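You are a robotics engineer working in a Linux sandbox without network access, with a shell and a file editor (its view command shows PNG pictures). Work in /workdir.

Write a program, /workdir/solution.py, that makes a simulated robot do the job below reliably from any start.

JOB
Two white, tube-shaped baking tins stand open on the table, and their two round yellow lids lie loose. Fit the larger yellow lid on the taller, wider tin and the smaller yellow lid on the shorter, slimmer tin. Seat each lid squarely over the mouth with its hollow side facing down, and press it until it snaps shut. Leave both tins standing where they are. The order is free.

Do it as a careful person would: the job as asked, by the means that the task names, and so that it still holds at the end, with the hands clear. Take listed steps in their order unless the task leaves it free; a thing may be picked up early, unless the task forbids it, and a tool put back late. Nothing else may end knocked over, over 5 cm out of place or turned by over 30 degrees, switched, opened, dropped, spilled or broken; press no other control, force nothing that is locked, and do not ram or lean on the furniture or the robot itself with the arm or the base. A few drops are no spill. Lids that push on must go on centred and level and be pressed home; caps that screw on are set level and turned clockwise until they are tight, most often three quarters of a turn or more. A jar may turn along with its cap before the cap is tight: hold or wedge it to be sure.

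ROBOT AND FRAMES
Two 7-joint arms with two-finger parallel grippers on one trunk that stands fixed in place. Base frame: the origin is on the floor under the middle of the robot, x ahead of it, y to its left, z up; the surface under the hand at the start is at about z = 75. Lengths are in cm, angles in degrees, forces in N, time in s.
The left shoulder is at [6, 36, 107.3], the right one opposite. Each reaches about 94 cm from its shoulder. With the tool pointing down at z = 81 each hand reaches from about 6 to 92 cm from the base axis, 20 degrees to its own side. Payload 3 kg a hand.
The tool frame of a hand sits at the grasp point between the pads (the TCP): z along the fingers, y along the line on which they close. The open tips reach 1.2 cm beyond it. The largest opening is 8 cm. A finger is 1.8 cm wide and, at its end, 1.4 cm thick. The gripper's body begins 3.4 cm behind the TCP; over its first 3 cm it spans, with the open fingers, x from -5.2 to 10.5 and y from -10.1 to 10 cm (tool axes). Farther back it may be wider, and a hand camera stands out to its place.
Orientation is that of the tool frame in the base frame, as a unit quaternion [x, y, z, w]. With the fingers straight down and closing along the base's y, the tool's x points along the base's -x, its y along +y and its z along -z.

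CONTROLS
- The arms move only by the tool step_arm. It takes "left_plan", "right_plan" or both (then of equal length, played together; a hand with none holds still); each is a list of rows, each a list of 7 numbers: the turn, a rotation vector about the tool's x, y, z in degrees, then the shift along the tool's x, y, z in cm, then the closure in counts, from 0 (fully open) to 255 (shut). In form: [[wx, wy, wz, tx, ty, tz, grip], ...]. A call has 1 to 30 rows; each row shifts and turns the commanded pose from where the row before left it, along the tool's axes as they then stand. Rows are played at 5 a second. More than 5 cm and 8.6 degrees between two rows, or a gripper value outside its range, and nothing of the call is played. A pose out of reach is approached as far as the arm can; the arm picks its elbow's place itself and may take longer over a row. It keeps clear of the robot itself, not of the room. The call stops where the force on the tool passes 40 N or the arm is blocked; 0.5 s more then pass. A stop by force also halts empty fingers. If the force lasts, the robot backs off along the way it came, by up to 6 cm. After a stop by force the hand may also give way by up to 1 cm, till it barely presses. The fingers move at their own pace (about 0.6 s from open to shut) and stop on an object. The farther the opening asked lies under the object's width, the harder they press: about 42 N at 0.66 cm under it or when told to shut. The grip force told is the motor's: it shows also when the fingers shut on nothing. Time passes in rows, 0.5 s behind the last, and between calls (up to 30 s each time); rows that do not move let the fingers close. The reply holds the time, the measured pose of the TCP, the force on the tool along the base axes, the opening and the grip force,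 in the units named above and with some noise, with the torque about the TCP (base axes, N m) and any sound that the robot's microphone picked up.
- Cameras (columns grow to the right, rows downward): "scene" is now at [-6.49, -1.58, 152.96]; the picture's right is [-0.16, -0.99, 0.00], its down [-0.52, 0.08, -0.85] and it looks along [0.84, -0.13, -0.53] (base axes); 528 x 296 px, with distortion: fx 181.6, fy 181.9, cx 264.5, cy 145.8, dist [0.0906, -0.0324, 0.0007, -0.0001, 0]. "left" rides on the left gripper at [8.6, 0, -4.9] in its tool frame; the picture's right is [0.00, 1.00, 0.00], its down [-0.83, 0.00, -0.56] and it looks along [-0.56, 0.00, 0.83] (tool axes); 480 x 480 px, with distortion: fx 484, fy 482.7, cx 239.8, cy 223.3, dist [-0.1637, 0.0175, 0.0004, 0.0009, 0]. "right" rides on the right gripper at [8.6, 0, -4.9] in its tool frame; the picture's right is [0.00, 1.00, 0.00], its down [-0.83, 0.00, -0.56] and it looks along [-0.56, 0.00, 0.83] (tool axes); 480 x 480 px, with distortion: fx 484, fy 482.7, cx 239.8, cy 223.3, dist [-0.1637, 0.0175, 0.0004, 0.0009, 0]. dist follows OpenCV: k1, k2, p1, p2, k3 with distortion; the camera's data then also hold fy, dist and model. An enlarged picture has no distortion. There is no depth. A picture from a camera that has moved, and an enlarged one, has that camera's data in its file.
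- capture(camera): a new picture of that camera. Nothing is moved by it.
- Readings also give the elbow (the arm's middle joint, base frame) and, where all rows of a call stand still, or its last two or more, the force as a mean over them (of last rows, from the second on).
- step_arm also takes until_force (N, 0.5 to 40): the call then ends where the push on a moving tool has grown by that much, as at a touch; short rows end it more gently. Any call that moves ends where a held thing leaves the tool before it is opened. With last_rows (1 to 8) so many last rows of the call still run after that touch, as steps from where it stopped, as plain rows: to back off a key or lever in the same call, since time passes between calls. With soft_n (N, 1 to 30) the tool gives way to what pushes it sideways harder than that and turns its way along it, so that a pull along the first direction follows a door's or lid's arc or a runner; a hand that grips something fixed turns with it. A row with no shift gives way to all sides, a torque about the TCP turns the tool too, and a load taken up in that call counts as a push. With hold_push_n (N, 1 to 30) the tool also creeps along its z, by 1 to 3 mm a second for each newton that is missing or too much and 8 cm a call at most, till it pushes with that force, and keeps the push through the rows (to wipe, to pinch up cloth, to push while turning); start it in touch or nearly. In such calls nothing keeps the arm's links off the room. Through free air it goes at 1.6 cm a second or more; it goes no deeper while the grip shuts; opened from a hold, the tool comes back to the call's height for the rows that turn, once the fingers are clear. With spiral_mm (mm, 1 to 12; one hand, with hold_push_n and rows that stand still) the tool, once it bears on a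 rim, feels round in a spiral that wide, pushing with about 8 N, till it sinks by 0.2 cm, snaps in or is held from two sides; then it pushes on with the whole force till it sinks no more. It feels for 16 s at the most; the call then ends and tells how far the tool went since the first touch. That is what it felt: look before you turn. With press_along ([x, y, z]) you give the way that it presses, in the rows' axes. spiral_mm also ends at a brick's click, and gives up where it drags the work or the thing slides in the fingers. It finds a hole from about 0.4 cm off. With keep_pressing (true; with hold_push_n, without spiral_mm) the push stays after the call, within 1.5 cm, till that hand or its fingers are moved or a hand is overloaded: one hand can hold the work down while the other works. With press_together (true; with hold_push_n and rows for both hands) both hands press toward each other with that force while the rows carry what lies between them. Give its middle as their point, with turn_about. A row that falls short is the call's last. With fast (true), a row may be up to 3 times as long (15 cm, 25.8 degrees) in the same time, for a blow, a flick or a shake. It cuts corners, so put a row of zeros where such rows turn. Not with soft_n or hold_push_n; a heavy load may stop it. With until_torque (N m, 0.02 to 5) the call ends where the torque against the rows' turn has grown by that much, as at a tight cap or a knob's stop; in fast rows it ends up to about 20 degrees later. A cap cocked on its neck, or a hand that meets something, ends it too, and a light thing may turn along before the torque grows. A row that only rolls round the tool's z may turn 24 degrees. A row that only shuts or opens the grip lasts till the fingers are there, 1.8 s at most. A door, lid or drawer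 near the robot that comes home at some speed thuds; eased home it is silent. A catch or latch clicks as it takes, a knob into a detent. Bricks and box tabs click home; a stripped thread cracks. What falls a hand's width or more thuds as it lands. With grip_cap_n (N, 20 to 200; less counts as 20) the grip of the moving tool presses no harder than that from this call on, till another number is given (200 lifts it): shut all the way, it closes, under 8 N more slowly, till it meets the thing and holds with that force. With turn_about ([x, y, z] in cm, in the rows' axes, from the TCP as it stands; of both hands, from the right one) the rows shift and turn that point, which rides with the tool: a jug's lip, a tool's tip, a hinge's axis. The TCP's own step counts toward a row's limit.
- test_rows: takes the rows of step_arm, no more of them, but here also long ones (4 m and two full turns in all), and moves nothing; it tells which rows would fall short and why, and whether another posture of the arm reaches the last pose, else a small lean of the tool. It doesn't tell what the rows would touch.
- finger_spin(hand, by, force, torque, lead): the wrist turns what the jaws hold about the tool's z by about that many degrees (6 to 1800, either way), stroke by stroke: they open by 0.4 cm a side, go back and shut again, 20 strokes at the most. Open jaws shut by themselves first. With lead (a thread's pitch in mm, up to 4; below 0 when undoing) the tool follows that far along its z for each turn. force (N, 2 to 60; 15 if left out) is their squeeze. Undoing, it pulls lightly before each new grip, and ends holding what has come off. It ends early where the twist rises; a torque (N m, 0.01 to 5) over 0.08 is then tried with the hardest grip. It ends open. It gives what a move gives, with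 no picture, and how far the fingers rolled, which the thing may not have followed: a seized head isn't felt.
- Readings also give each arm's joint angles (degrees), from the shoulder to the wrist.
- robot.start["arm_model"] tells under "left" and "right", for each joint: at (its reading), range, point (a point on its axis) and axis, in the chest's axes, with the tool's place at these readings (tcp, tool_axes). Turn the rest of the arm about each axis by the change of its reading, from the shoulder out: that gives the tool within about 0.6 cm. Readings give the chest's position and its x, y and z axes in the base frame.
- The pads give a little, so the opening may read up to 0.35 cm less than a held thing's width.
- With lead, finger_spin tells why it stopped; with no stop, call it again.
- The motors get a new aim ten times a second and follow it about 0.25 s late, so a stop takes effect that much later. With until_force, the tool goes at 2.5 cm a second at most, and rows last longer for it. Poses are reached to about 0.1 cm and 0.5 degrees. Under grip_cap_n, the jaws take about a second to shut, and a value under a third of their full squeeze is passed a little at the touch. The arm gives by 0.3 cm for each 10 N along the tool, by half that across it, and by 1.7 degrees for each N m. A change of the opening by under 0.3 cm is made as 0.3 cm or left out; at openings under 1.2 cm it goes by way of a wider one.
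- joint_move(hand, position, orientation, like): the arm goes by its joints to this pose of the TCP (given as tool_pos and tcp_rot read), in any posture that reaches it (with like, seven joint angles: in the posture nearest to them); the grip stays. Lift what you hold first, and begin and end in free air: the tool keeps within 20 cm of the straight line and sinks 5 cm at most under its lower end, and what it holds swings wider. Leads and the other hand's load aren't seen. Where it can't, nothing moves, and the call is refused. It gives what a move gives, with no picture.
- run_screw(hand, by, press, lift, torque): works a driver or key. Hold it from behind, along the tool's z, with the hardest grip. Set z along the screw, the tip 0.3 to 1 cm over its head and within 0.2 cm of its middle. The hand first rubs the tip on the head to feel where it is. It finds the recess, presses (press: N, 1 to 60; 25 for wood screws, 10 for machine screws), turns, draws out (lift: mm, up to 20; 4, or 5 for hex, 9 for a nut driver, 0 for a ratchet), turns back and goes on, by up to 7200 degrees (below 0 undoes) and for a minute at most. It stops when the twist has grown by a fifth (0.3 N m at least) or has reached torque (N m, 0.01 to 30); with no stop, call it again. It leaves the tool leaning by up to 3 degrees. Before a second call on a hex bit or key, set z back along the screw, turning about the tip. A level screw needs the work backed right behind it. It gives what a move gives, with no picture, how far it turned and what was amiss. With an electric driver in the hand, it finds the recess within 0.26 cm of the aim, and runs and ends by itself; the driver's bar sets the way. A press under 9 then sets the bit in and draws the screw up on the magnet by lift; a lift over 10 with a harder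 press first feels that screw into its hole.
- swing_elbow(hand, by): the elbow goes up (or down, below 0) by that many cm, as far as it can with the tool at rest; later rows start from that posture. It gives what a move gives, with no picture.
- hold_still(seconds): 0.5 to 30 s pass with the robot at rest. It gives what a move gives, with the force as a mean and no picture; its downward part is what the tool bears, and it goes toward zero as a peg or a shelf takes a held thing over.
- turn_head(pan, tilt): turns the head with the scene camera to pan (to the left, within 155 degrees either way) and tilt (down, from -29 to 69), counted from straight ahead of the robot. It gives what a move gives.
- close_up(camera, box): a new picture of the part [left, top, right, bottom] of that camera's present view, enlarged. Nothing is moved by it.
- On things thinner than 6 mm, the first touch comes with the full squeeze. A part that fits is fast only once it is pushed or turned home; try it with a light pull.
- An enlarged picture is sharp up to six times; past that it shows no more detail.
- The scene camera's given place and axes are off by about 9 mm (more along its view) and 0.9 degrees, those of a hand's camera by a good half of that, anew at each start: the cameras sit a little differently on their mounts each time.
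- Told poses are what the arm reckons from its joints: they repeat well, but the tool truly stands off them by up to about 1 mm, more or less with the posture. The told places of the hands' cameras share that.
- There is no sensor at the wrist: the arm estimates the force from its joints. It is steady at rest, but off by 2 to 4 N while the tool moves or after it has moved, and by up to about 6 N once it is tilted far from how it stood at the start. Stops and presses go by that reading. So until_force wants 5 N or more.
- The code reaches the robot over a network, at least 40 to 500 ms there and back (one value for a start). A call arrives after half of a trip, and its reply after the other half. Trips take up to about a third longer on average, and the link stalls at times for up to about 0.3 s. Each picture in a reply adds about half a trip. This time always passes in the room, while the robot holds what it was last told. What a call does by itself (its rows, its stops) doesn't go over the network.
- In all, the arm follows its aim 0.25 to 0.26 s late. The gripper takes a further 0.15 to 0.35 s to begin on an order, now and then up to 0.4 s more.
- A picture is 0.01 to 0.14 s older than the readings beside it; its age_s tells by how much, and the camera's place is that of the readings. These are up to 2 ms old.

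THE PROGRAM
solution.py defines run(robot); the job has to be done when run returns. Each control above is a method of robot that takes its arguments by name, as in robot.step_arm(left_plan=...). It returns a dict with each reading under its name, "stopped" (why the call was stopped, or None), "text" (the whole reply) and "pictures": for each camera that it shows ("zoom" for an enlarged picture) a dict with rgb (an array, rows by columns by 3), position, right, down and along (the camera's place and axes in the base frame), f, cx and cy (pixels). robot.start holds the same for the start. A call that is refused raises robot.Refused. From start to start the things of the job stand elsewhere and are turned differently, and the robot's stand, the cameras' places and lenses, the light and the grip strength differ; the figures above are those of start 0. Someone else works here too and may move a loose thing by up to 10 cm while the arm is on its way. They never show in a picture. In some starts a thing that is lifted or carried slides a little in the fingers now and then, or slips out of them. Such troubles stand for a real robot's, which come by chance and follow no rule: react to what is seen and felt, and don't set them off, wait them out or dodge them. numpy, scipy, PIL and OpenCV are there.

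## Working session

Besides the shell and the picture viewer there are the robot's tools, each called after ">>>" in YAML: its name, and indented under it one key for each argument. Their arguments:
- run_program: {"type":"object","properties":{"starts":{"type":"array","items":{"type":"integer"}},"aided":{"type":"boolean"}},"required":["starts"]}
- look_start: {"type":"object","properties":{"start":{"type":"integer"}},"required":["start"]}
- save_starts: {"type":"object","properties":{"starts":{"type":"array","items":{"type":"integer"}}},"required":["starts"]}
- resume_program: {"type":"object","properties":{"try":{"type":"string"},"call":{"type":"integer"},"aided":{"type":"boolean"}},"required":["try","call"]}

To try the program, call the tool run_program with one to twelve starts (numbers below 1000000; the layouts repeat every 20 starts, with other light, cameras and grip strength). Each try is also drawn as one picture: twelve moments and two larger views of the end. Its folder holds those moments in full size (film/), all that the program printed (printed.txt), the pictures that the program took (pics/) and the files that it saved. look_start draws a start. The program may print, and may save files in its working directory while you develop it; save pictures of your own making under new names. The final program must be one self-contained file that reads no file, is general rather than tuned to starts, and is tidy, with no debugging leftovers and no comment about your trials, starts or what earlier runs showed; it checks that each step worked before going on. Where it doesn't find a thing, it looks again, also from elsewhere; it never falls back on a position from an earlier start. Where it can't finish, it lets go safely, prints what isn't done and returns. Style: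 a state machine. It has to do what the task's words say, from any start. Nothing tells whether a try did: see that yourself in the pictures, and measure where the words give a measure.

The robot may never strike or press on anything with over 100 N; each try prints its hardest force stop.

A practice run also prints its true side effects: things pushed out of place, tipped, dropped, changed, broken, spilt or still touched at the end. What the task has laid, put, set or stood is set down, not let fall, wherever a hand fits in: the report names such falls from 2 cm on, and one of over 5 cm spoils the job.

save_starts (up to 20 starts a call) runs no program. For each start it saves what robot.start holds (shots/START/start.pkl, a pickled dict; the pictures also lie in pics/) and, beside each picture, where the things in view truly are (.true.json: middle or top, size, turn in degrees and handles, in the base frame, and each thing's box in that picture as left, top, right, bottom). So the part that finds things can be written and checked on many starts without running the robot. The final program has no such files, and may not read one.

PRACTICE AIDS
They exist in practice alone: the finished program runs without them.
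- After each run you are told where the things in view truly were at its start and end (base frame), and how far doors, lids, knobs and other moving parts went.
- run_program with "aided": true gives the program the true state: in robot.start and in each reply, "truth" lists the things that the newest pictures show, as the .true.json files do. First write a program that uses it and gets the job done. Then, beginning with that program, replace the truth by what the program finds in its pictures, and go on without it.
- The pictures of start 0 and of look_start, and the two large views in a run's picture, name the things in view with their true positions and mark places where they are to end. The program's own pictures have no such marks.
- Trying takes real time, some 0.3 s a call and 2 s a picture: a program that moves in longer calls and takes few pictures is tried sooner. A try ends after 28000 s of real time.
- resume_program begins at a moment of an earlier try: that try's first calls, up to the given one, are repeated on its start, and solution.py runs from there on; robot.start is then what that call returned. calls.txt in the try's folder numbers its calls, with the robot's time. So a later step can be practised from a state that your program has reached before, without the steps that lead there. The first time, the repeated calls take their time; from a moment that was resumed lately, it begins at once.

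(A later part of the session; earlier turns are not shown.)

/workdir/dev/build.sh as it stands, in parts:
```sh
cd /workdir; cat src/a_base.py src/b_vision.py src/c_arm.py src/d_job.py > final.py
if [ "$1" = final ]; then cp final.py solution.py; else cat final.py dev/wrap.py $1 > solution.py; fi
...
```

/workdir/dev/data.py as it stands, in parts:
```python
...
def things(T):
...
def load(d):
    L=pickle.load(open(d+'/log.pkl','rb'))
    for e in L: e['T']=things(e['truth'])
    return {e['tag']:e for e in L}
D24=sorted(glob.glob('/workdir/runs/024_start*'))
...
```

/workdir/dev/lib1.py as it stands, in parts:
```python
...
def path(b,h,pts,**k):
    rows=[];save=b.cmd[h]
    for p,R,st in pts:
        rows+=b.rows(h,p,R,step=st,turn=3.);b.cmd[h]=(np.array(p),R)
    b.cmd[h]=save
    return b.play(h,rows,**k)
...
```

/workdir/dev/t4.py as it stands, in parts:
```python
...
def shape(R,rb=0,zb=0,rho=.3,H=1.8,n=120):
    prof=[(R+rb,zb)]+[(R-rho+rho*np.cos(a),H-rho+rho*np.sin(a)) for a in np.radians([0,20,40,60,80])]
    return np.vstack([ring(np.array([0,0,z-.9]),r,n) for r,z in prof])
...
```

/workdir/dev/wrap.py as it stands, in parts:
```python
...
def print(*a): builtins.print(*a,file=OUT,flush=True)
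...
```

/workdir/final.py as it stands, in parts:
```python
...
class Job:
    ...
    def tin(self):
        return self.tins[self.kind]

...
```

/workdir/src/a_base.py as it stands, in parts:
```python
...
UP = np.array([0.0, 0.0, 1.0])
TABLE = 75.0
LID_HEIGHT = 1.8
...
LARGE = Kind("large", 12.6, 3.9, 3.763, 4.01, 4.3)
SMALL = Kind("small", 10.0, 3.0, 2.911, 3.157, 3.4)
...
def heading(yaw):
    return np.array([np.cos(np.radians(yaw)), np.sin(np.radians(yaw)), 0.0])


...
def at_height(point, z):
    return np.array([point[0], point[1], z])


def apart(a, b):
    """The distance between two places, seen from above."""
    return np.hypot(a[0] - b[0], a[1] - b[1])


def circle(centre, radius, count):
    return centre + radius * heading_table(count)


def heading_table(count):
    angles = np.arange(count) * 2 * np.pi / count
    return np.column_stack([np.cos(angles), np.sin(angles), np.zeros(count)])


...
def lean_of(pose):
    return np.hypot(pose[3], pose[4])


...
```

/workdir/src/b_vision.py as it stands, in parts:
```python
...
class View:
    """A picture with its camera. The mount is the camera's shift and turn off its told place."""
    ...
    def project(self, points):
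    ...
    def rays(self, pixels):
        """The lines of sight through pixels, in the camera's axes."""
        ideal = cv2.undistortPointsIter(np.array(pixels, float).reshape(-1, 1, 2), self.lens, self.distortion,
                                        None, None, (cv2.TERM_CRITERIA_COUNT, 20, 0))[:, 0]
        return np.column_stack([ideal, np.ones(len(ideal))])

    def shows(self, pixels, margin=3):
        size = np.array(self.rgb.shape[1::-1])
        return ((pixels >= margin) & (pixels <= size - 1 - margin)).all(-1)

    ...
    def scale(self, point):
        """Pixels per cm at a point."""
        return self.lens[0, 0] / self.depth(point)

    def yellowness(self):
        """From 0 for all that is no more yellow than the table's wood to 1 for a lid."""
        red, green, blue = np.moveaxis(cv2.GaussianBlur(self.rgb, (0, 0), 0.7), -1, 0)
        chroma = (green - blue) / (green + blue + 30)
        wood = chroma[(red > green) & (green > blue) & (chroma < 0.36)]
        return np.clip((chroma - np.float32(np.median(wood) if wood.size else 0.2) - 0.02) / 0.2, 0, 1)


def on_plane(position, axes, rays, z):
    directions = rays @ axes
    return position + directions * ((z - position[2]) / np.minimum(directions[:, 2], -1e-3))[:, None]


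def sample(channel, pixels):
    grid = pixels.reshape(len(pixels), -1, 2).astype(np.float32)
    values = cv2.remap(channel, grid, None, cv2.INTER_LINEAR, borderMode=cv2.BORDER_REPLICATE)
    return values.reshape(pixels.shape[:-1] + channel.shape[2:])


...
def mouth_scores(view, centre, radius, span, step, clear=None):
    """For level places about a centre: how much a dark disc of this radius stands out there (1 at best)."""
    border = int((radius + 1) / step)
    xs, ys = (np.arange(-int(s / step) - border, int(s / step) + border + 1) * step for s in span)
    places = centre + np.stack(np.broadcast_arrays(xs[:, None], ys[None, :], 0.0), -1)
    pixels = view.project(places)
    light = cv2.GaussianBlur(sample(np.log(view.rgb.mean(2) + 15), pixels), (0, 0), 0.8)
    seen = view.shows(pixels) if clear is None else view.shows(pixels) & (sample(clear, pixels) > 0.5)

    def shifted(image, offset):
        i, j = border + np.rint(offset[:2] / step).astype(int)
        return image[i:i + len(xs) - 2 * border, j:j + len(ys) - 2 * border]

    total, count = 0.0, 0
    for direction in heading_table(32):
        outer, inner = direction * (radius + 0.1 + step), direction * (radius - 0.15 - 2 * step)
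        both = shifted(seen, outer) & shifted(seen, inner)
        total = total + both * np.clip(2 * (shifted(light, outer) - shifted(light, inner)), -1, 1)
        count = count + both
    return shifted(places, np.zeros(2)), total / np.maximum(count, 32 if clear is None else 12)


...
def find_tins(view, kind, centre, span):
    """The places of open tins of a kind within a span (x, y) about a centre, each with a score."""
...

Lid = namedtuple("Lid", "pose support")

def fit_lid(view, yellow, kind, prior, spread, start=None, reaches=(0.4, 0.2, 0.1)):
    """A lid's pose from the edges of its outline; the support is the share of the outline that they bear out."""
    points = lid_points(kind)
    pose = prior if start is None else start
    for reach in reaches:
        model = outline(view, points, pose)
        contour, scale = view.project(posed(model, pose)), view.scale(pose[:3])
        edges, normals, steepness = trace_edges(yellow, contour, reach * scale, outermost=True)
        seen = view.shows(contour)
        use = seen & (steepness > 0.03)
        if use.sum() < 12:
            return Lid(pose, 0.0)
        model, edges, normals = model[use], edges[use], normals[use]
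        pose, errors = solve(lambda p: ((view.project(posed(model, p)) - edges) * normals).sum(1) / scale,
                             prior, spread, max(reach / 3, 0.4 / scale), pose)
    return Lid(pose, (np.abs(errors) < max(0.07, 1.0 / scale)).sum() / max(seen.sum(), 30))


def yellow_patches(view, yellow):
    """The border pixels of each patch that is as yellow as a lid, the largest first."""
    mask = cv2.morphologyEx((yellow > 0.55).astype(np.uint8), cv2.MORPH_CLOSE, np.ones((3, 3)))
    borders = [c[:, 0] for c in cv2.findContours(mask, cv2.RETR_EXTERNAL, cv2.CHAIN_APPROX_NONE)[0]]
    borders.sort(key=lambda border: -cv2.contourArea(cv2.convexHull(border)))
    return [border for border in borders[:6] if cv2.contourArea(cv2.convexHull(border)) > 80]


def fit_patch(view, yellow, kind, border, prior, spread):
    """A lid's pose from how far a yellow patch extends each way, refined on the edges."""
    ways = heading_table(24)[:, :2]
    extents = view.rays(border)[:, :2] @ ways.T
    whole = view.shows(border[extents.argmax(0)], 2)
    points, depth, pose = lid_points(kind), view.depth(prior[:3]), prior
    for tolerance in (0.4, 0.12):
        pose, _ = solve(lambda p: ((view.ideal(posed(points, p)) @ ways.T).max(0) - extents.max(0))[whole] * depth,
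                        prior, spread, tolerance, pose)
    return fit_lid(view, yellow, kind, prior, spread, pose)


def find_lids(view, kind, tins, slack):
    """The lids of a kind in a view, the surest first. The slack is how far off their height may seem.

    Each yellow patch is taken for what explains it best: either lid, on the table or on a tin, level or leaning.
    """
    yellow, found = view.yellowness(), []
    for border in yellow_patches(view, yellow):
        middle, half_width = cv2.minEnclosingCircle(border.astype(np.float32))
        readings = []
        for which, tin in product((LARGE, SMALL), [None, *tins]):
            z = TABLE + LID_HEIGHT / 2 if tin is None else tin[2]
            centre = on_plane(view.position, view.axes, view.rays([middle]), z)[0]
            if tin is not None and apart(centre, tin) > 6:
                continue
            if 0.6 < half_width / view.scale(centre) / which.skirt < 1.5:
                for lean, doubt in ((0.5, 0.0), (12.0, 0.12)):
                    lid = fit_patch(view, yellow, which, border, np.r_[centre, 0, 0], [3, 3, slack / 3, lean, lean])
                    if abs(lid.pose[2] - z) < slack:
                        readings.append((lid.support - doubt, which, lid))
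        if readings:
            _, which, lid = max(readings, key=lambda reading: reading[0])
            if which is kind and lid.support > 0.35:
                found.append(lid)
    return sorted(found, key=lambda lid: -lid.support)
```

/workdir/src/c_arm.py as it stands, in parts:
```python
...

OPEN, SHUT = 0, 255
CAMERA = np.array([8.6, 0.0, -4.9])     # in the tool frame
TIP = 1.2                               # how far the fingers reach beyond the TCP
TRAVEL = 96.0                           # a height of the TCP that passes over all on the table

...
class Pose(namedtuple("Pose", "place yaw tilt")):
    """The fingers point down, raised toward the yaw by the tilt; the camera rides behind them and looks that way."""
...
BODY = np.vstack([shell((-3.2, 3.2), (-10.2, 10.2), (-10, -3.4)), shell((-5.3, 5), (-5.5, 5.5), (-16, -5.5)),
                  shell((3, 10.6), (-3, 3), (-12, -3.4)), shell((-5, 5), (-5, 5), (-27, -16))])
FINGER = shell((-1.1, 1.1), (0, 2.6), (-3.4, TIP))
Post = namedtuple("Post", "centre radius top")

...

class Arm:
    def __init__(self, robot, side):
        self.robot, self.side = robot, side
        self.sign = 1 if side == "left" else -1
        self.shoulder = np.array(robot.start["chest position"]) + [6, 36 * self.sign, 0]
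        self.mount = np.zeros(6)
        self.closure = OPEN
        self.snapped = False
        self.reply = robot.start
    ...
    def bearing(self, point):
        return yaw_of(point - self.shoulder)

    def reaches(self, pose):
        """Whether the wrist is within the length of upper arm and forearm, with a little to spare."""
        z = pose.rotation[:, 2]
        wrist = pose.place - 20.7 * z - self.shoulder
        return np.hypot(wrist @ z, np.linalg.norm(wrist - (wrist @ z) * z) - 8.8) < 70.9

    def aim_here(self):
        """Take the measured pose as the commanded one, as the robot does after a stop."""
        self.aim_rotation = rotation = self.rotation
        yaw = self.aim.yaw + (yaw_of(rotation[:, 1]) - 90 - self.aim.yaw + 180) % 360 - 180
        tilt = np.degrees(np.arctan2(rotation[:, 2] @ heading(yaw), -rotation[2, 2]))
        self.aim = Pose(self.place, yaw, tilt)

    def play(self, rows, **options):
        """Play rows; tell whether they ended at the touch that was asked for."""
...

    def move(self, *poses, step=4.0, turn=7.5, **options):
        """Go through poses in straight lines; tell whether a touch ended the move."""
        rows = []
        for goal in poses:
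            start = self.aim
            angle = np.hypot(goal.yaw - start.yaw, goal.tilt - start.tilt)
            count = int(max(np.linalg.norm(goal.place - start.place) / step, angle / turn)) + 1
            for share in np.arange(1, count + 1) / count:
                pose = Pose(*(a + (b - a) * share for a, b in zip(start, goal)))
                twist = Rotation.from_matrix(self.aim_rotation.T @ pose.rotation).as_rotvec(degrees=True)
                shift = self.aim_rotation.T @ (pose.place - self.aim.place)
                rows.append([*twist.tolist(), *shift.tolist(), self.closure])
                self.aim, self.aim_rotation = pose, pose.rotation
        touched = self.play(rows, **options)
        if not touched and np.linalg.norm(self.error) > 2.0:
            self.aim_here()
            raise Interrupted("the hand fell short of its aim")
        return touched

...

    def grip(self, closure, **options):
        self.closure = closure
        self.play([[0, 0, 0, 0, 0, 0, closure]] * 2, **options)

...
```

```bash
cd /workdir && cat dev/x3.py; cat runs/029_start0/out.txt | cut -c1-260 | head -40; cat dev/u1.py dev/data.py; python3 - <<'E'
import pickle,glob
s=pickle.load(open(sorted(glob.glob('shots/*/start.pkl'))[0],'rb'))
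for h in('left','right'): print([(j['at'],j['range']) for j in s['arm_model'][h]['joints']] if 'joints' in s['arm_model'][h] else s['arm_model'][h])
E
```

```text
def run(robot):
    j=Job(robot)
    for a in j.arms: a.park()
    for a in j.arms:
        for spot in ([45,25],[65,35],[65,5],[75,25],[55,-10]):
            line=''
            for yaw in range(-240,241,30):
                c=np.array([spot[0],spot[1]*a.sign,79.3]);ps=[Pose(c+[0,0,17],yaw,22.),Pose(c+[0,0,4],yaw,22.),Pose(c+[0,0,4],yaw,-69.),Pose(c,yaw,-69.),Pose(c+4*heading(yaw)+[0,0,2],yaw,-69.)]
                rows=[];prev=a.aim
                for goal in ps:
                    st=prev;n=int(np.hypot(goal.yaw-st.yaw,goal.tilt-st.tilt)/25)+1
                    for sh in np.arange(1,n+1)/n:
                        p=Pose(*(x+(y-x)*sh for x,y in zip(st,goal)))
                        rows.append([*Rotation.from_matrix(prev.rotation.T@p.rotation).as_rotvec(degrees=True).tolist(),*(prev.rotation.T@(p.place-prev.place)).tolist(),0]);prev=p
                try: t=robot.test_rows(**{a.side+'_plan':rows})['text']
                except robot.Refused as e: t=str(e)
                ok='every row is in reach' in t
                line+=f' {yaw}' if ok else ' .'
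                if not ok and spot==[65,35] and a.side=='left' and yaw in(-180,0,150): print('   ',yaw,len(rows),t[:300])
            print(a.side,spot,line)
left [45, 25]  -240 . -180 -150 -120 -90 -60 -30 0 30 60 90 120 150 . . .
    -180 15 left hand would fall short: row 13, 14, 15 (row 13: joint 5 at its end (1 is at the shoulder); short by 0.0 cm and 11.0 degrees; no clear posture reaches the last pose from here; it does with the tool turned by [5.0, 0.0, 14.0] degrees about the ba
    0 8 left hand would fall short: row 6, 7, 8 (row 6: the arm is stretched; short by 0.0 cm and 12.0 degrees; no clear posture reaches the last pose from here)
left [65, 35]  . . . -150 -120 -90 -60 . . . 60 90 120 150 . . .
left [65, 5]  -240 . -180 -150 -120 . . . . . 60 90 . . . . .
left [75, 25]  . . -180 -150 -120 -90 . . . . . 90 120 . . . .
left [55, -10]  . -210 -180 -150 -120 . . . . 30 60 90 . . . . .
right [45, 25]  . . . -150 -120 -90 -60 -30 0 30 60 90 120 150 180 . 240
right [65, 35]  . . . -150 -120 -90 -60 . . . 60 90 120 150 . . .
right [65, 5]  . . . . . -90 -60 . . . . . 120 150 180 . 240
right [75, 25]  . . . . -120 -90 . . . . . 90 120 150 180 . .
right [55, -10]  . . . . . -90 -60 -30 . . . . 120 150 180 210 .
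import sys,time;sys.path.insert(0,'/workdir/dev')
from data import *
exec(open('/workdir/src/a_base.py').read()+open('/workdir/src/b_vision.py').read())
np.set_printoptions(precision=2,suppress=True,linewidth=170)
KD={'T':LARGE,'t':SMALL,'L':LARGE,'l':SMALL}
import pickle,glob,numpy as np,sys
def things(T):
    out={}
    if not T: return out
    if isinstance(T,dict):
        L=[]
        for v in T.values():
            if isinstance(v,list): L+=v
            elif isinstance(v,dict): L+=v.get('things',[])
        T=L
    for t in T:
        if 'size' not in t: continue
        if t['name']=='cocoa tin': out['T']=t
        if 'powder tin' in t['name']: out['t']=t
        if t['name']=='lid' and max(t['size'])>8.3: out['L']=t
        if t['name']=='lid' and 6.6<max(t['size'])<7.1: out['l']=t
    return out
def load(d):
    L=pickle.load(open(d+'/log.pkl','rb'))
    for e in L: e['T']=things(e['truth'])
    return {e['tag']:e for e in L}
D24=sorted(glob.glob('/workdir/runs/024_start*'))
D25=sorted(glob.glob('/workdir/runs/025_start*'))
{'at': [14.24, -2.03, 5.48, 127.64, 0.24, 54.4, 19.56], 'range': [[-164.0, 164.0], [-99.0, 99.0], [-164.0, 164.0], [6.0, 174.0], [-164.0, 164.0], [-33.0, 179.0], [-209.0, 119.0]], 'point': [[6.0, 36.0, 0.0], [6.0, 36.0, 0.0], [4.92, 36.27, 31.58], [12.68, 33.49, 31.87], [46.61, 21.4, 16.21], [46.61, 21.4, 16.21], [54.89, 18.45, 5.51]], 'axis': [[0.0, 0.0, -1.0], [0.2459, 0.9693, 0.0], [0.0343, -0.0087, -0.9994], [0.3373, 0.9414, 0.0034], [-0.7659, 0.2723, 0.5824], [0.335, 0.9422, 0.0], [0.0004, -0.0001, 1.0]], 'slides': [False, False, False, False, False, False, False], 'tcp': [54.89, 18.45, -4.49], 'tool_axes': [[-1.0, 0.0003, 0.0004], [0.0003, 1.0, 0.0001], [-0.0004, 0.0001, -1.0]]}
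{'at': [2.28, -2.55, 1.24, 128.16, -0.06, 54.3, 3.59], 'range': [[-164.0, 164.0], [-99.0, 99.0], [-164.0, 164.0], [6.0, 174.0], [-164.0, 164.0], [-33.0, 179.0], [-209.0, 119.0]], 'point': [[6.0, -36.0, 0.0], [6.0, -36.0, 0.0], [4.6, -36.06, 31.57], [12.82, -35.55, 31.94], [48.78, -33.35, 16.28], [48.78, -33.35, 16.28], [57.58, -32.82, 5.59]], 'axis': [[0.0, 0.0, 1.0], [-0.0398, 0.9992, 0.0], [-0.0444, -0.0018, 0.999], [-0.0615, 0.9981, -0.001], [0.8115, 0.0494, -0.5823], [-0.0621, 0.9981, -0.0019], [0.0016, -0.0018, -1.0]], 'slides': [False, False, False, False, False, False, False], 'tcp': [57.59, -32.84, -4.41], 'tool_axes': [[-1.0, 0.0005, -0.0016], [0.0005, 1.0, -0.0018], [0.0016, -0.0018, -1.0]]}
```

```bash
cd /workdir && cp -r src src_v1 && python3 - <<'E'
import re
def sub(path, old, new, count=1):
    s=open(path).read()
    assert s.count(old)>=1, (path, old)
    open(path,'w').write(s.replace(old,new) if count==0 else s.replace(old,new,count))

# ---- base
sub('src/a_base.py','''def circle(centre, radius, count):
    return centre + radius * heading_table(count)


def heading_table(count):
    angles = np.arange(count) * 2 * np.pi / count
    return np.column_stack([np.cos(angles), np.sin(angles), np.zeros(count)])
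''','''def circle(centre, radius, count):
    angles = np.arange(count) * 2 * np.pi / count
    return centre + radius * np.column_stack([np.cos(angles), np.sin(angles), np.zeros(count)])
''')
sub('src/b_vision.py','heading_table(32)','circle(0, 1, 32)')
sub('src/b_vision.py','heading_table(24)','circle(0, 1, 24)')
sub('src/b_vision.py','Lid = namedtuple("Lid", "pose support")','Lid = namedtuple("Lid", "kind pose support")')
sub('src/b_vision.py','return Lid(pose, 0.0)','return Lid(kind, pose, 0.0)')
sub('src/b_vision.py','return Lid(pose, (np.abs','return Lid(kind, pose, (np.abs')
s=open('src/b_vision.py').read()
s=s[:s.index('def find_lids(')]+'''def resting_poses(view, pixel, kind, tins):
    """How a lid at a pixel may rest: on the table or a tin, level or leaning, or on its edge.

    Each pose comes with the spread of its lean and with how much it is doubted.
    """
    def seen_at(z):
        return on_plane(view.position, view.axes, view.rays([pixel]), z)[0]

    centres = [seen_at(TABLE + LID_HEIGHT / 2)] + [seen_at(tin[2]) for tin in tins if apart(seen_at(tin[2]), tin) < 13]
    return ([(np.r_[centre, 0, 0], 0.5, 0.0) for centre in centres]
            + [(np.r_[centre, 0, 0], 12.0, 0.12) for centre in centres]
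            + [(np.r_[seen_at(TABLE + kind.lid), 90 * heading(yaw)[:2]], 12.0, 0.2) for yaw in range(0, 180, 45)])


def find_lids(view, tins, slack):
    """The lids in a view, the surest first. The slack is how far off their height may seem."""
    yellow, found = view.yellowness(), []
    for border in yellow_patches(view, yellow):
        middle, half_width = cv2.minEnclosingCircle(border.astype(np.float32))
        guesses = [(kind, *guess) for kind in (LARGE, SMALL) for guess in resting_poses(view, middle, kind, tins)]
        best = Lid(None, None, 0.3)
        for kind, prior, lean, doubt in sorted(guesses, key=lambda guess: guess[-1]):
            if 0.6 < half_width / view.scale(prior[:3]) / kind.skirt < 1.5 and best.support < 1 - doubt:
                lid = fit_patch(view, yellow, kind, border, prior, [3, 3, slack / 3, lean, lean])
                if abs(lid.pose[2] - prior[2]) < slack and lid.support - doubt > best.support:
                    best = lid._replace(support=lid.support - doubt)
        if best.kind is not None:
            found.append(best)
    return sorted(found, key=lambda lid: -lid.support)


class Ground:
    """Where a view shows the table bare, in cells of 1 cm. What some known posts hide counts as bare."""
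    FIRST, COUNT = np.array([20, -80]), np.array([91, 161])

    def __init__(self, view, posts):
        hidden = np.zeros(view.rgb.shape[:2], np.float32)
        for post in posts:
            rings = np.vstack([circle(at_height(post.centre, z), post.radius + 1, 16) for z in (TABLE, post.top)])
            cv2.fillConvexPoly(hidden, cv2.convexHull(view.project(rings).astype(np.int32)), 1)
        pixels = view.project(np.dstack([*(np.indices(self.COUNT).T + self.FIRST).T, np.full(self.COUNT, TABLE)]))
        red, green, blue = np.moveaxis(sample(cv2.GaussianBlur(view.rgb, (0, 0), 1), pixels), -1, 0)
        warm = (red > green - 5) & (red - blue > 0.08 * red)
        wood = (warm | (red > 250)) & (red > 0.6 * np.median(red[warm] if warm.any() else red))
        bare = (wood | (sample(hidden, pixels) > 0.5)) & view.shows(pixels)
        bare = cv2.morphologyEx(bare.astype(np.uint8), cv2.MORPH_CLOSE, np.ones((3, 3)))
        self.distances = cv2.distanceTransform(bare, cv2.DIST_L2, 5)
        self.things = (bare == 0) & np.logical_or.accumulate(self.distances > 2, axis=0)

    def cells(self, points):
        return tuple(np.clip(np.rint(points[..., :2] - self.FIRST).astype(int), 0, self.COUNT - 1).T)

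    def room(self, place):
        """The distance to the nearest thing or edge of the table."""
        return self.distances[self.cells(place)]

    def clutter(self, points):
        """The share of points that are low over some thing."""
        return np.mean(self.things[self.cells(points)] & (points[:, 2] < TABLE + 12))


'''
open('src/b_vision.py','w').write(s)

# ---- arm
sub('src/c_arm.py','OPEN, SHUT = 0, 255','OPEN, AJAR, SHUT = 0, 185, 255')
sub('src/c_arm.py','''TRAVEL = 96.0 ''','''WRIST = 20.7                            # how far the wrist lies behind it
TRAVEL = 96.0 ''')
s=open('src/c_arm.py').read()
a=s.index('Post = namedtuple'); b=s.index('class Arm:')
s=s[:a]+'''FOREARM = np.array([[back, aside, 0.3 * back - 6] for back in range(-4, 21, 2) for aside in range(-8, 9, 2)])
Post = namedtuple("Post", "centre radius top")


def clearance(points, posts):
    """The least room between some points and some upright round things."""
    return min((np.maximum(np.linalg.norm(points[:, :2] - post.centre[:2], axis=1) - post.radius,
                           points[:, 2] - post.top).min() for post in posts), default=np.inf)


'''+s[b:]
s=s.replace('pose.place - 20.7 * z','pose.place - WRIST * z')
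s=s.replace('''    def aim_here(self):''','''    def can_follow(self, poses):
        """Whether the joints allow these poses, one after the other."""
        reply = self.robot.test_rows(**{self.side + "_plan": self.rows(poses, 50.0, 25.0)})
        return "every row is in reach" in reply["text"]

    def turns(self, step):
        """How far the wrist lets the hand turn away from its bearing."""
        return [self.sign * turn for turn in range(-200, 111, step)]

    def hull(self, poses, opening):
        """Points on the hand and on the underside of the forearm in some poses."""
        finger, points = FINGER + [0, opening / 2, 0], []
        for pose in poses:
            wrist = pose.place - WRIST * pose.rotation[:, 2]
            back = -heading(self.bearing(wrist))
            points += [np.vstack([BODY, finger, finger * [1, -1, 1]]) @ pose.rotation.T + pose.place,
                       FOREARM @ [back, np.cross(UP, back), UP] + wrist]
        return np.vstack(points)

    def aim_here(self):''')
a=s.index('    def move(self'); b=s.index('        touched = self.play(rows')
s=s[:a]+'''    def rows(self, poses, step, turn):
        """The rows that lead from the aim through some poses in straight lines."""
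        rows, place, rotation = [], self.aim.place, self.aim_rotation
        for start, goal in zip([self.aim, *poses], poses):
            angle = np.hypot(goal.yaw - start.yaw, goal.tilt - start.tilt)
            count = int(max(np.linalg.norm(goal.place - start.place) / step, angle / turn)) + 1
            for share in np.arange(1, count + 1) / count:
                pose = Pose(*(a + (b - a) * share for a, b in zip(start, goal)))
                twist = Rotation.from_matrix(rotation.T @ pose.rotation).as_rotvec(degrees=True)
                rows.append([*twist.tolist(), *(rotation.T @ (pose.place - place)).tolist(), self.closure])
                place, rotation = pose.place, pose.rotation
        return rows

    def move(self, *poses, step=4.0, turn=7.5, **options):
        """Go through poses; tell whether a touch ended the move."""
        rows = self.rows(poses, step, turn)
        self.aim, self.aim_rotation = poses[-1], poses[-1].rotation
'''+s[b:]
s=s.replace('''    def grip(self, closure, **options):
        self.closure = closure
        self.play([[0, 0, 0, 0, 0, 0, closure]] * 2, **options)''','''    def grip(self, closure):
        self.closure = closure
        self.play([[0, 0, 0, 0, 0, 0, closure]] * 2)''')
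open('src/c_arm.py','w').write(s)
E
cat > /tmp/t.py <<'E'
import sys;sys.path.insert(0,'/workdir/dev')
from u1 import *
exec(open('/workdir/src/c_arm.py').read())
ims=[]
for d in D24:
    L=load(d);e=L['scenez'];v=View(e['pic']);T={}
    for x in L.values(): T={**x['T'],**T}
    tins={k:max(find_tins(v,k,np.array([66,0,75.]),(36,62)),key=lambda c:c[0])[1] for k in(LARGE,SMALL)}
    t0=time.time();lids=find_lids(v,tins.values(),2.5);t1=time.time()
    print(d[-2:],round(t1-t0,2),[(l.kind.name,l.pose[:3].round(0).tolist(),round(lean_of(l.pose)),round(l.support,2)) for l in lids])
    g=Ground(v,[Post(c,k.lid+2,k.rim+.5) for k,c in tins.items()]+[Post(l.pose[:3],l.kind.lid,l.pose[2]+1) for l in lids])
    im=np.dstack([g.things*200,g.distances*12,g.distances*12]).clip(0,255).astype(np.uint8)
    ims.append(cv2.resize(im[::-1,::-1],None,fx=2,fy=2,interpolation=0))
cv2.imwrite('/tmp/m.png',np.vstack([np.hstack(ims[i:i+3]) for i in range(0,12,3)]))
for d in sorted(glob.glob('/workdir/runs/02[123]_*')):
    for tag,e in load(d).items():
        if tag[:2] in('f4','f0','f1','f5'):
            t0=time.time();lids=find_lids(View(e['pic']),[],1.2)
            print(d[-10:],tag,round(time.time()-t0,2),[(l.kind.name,l.pose[:3].round(1).tolist(),round(lean_of(l.pose)),round(l.support,2)) for l in lids],{k:(t['centre'],t['tilt']) for k,t in e['T'].items() if k in'Ll'})
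E
python3 /tmp/t.py
```

```text
61 0.24 [('small', [58.0, -6.0, 76.0], 0, np.float64(0.98)), ('large', [61.0, 22.0, 76.0], 0, np.float64(0.79))]
62 0.16 [('large', [70.0, 27.0, 76.0], 0, np.float64(0.88)), ('small', [69.0, -2.0, 75.0], 0, np.float64(0.86))]
63 0.24 [('small', [60.0, -13.0, 76.0], 0, np.float64(0.89)), ('large', [63.0, 16.0, 76.0], 0, np.float64(0.53))]
64 0.24 [('large', [44.0, 30.0, 76.0], 0, np.float64(0.96)), ('small', [43.0, 2.0, 75.0], 16, np.float64(0.77))]
65 0.42 [('small', [65.0, -2.0, 75.0], 0, np.float64(0.67)), ('large', [67.0, 26.0, 76.0], 0, np.float64(0.64))]
67 0.23 [('small', [62.0, -11.0, 75.0], 0, np.float64(0.93)), ('large', [63.0, 17.0, 76.0], 0, np.float64(0.56))]
70 0.27 [('small', [70.0, -1.0, 75.0], 0, np.float64(0.81)), ('large', [71.0, 27.0, 76.0], 0, np.float64(0.73))]
73 0.06 [('small', [63.0, -7.0, 77.0], 0, np.float64(0.96)), ('large', [65.0, 22.0, 77.0], 0, np.float64(0.9))]
74 0.28 [('small', [63.0, -7.0, 75.0], 0, np.float64(0.87)), ('large', [64.0, 21.0, 76.0], 0, np.float64(0.69))]
77 0.5 [('small', [65.0, -0.0, 76.0], 0, np.float64(0.72)), ('large', [66.0, 28.0, 76.0], 0, np.float64(0.71))]
78 0.12 [('large', [60.0, 26.0, 76.0], 0, np.float64(0.87)), ('small', [58.0, -2.0, 75.0], 0, np.float64(0.84))]
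79 0.24 [('small', [58.0, -12.0, 75.0], 0, np.float64(0.92)), ('large', [59.0, 15.0, 76.0], 0, np.float64(0.5))]
021_start9 f0 0.06 [('small', [59.7, -15.9, 76.3], 11, np.float64(0.8))] {'l': ([59.5, -15.9, 75.9], 180)}
021_start9 f10 0.06 [('small', [59.6, -15.8, 75.8], 0, np.float64(0.8))] {'l': ([59.5, -15.9, 75.9], 180), 'L': ([65.0, 21.0, 75.9], 0)}
021_start9 f40 0.06 [('small', [62.4, -8.2, 75.7], 0, np.float64(0.8))] {'l': ([62.3, -8.0, 75.9], 180), 'L': ([65.0, 21.0, 75.9], 0)}
021_start9 f50 0.03 [('small', [62.5, -8.1, 76.2], 0, np.float64(0.98))] {'l': ([62.3, -8.0, 75.9], 180), 'L': ([65.0, 21.0, 75.9], 0)}
021_start9 f11 0.07 [('small', [62.5, -7.9, 75.8], 0, np.float64(0.83))] {'l': ([62.3, -8.0, 75.9], 180), 'L': ([65.0, 21.0, 75.9], 0)}
021_start9 f41 0.1 [] {'l': ([67.6, -9.2, 85.7], 180), 'L': ([65.0, 21.0, 75.9], 0)}
021_start9 f51 0.23 [('small', [66.8, -13.2, 75.7], 0, np.float64(0.73))] {'l': ([66.6, -13.0, 75.9], 180), 'L': ([65.0, 21.0, 75.9], 0)}Traceback (most recent call last):
  File "/tmp/t.py", line 16, in <module>
    for tag,e in load(d).items():
                 ~~~~^^^
  File "/workdir/dev/data.py", line 19, in load
    L=pickle.load(open(d+'/log.pkl','rb'))
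                  ~~~~^^^^^^^^^^^^^^^^^^^
FileNotFoundError: [Errno 2] No such file or directory: '/workdir/runs/022_start6/log.pkl'
```

```bash
cd /workdir && cat > /tmp/t2.py <<'E'
import sys;sys.path.insert(0,'/workdir/dev')
from u1 import *
for d in sorted(glob.glob('/workdir/runs/023_*')):
    for tag,e in load(d).items():
        if tag[:2] in('f4','f5'):
            t0=time.time();lids=find_lids(View(e['pic']),[],1.2)
            print(d[-10:],tag,round(time.time()-t0,2),[(l.kind.name,l.pose[:3].round(1).tolist(),round(lean_of(l.pose)),round(l.support,2)) for l in lids],{k:(t['centre'],t['tilt']) for k,t in e['T'].items() if k in'Ll'})
E
python3 /tmp/t2.py; grep -n "def rows\|def hull\|class Ground\|def resting_poses" src/*.py; cat runs/023_start9/out.txt | cut -c1-200
```

```text
023_start9 f40 0.24 [('small', [64.4, -8.8, 77.9], 92, np.float64(0.63))] {'l': ([64.1, -8.9, 78.4], 90), 'L': ([65.0, 21.0, 75.9], 0)}
023_start9 f50 0.03 [('small', [65.8, -11.6, 75.7], 0, np.float64(0.93))] {'l': ([65.6, -11.6, 75.9], 0), 'L': ([65.0, 21.0, 75.9], 0)}
src/b_vision.py:233:def resting_poses(view, pixel, kind, tins):
src/b_vision.py:264:class Ground:
src/c_arm.py:120:    def hull(self, poses, opening):
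src/c_arm.py:149:    def rows(self, poses, step, turn):cat: runs/023_start9/out.txt: No such file or directory
```

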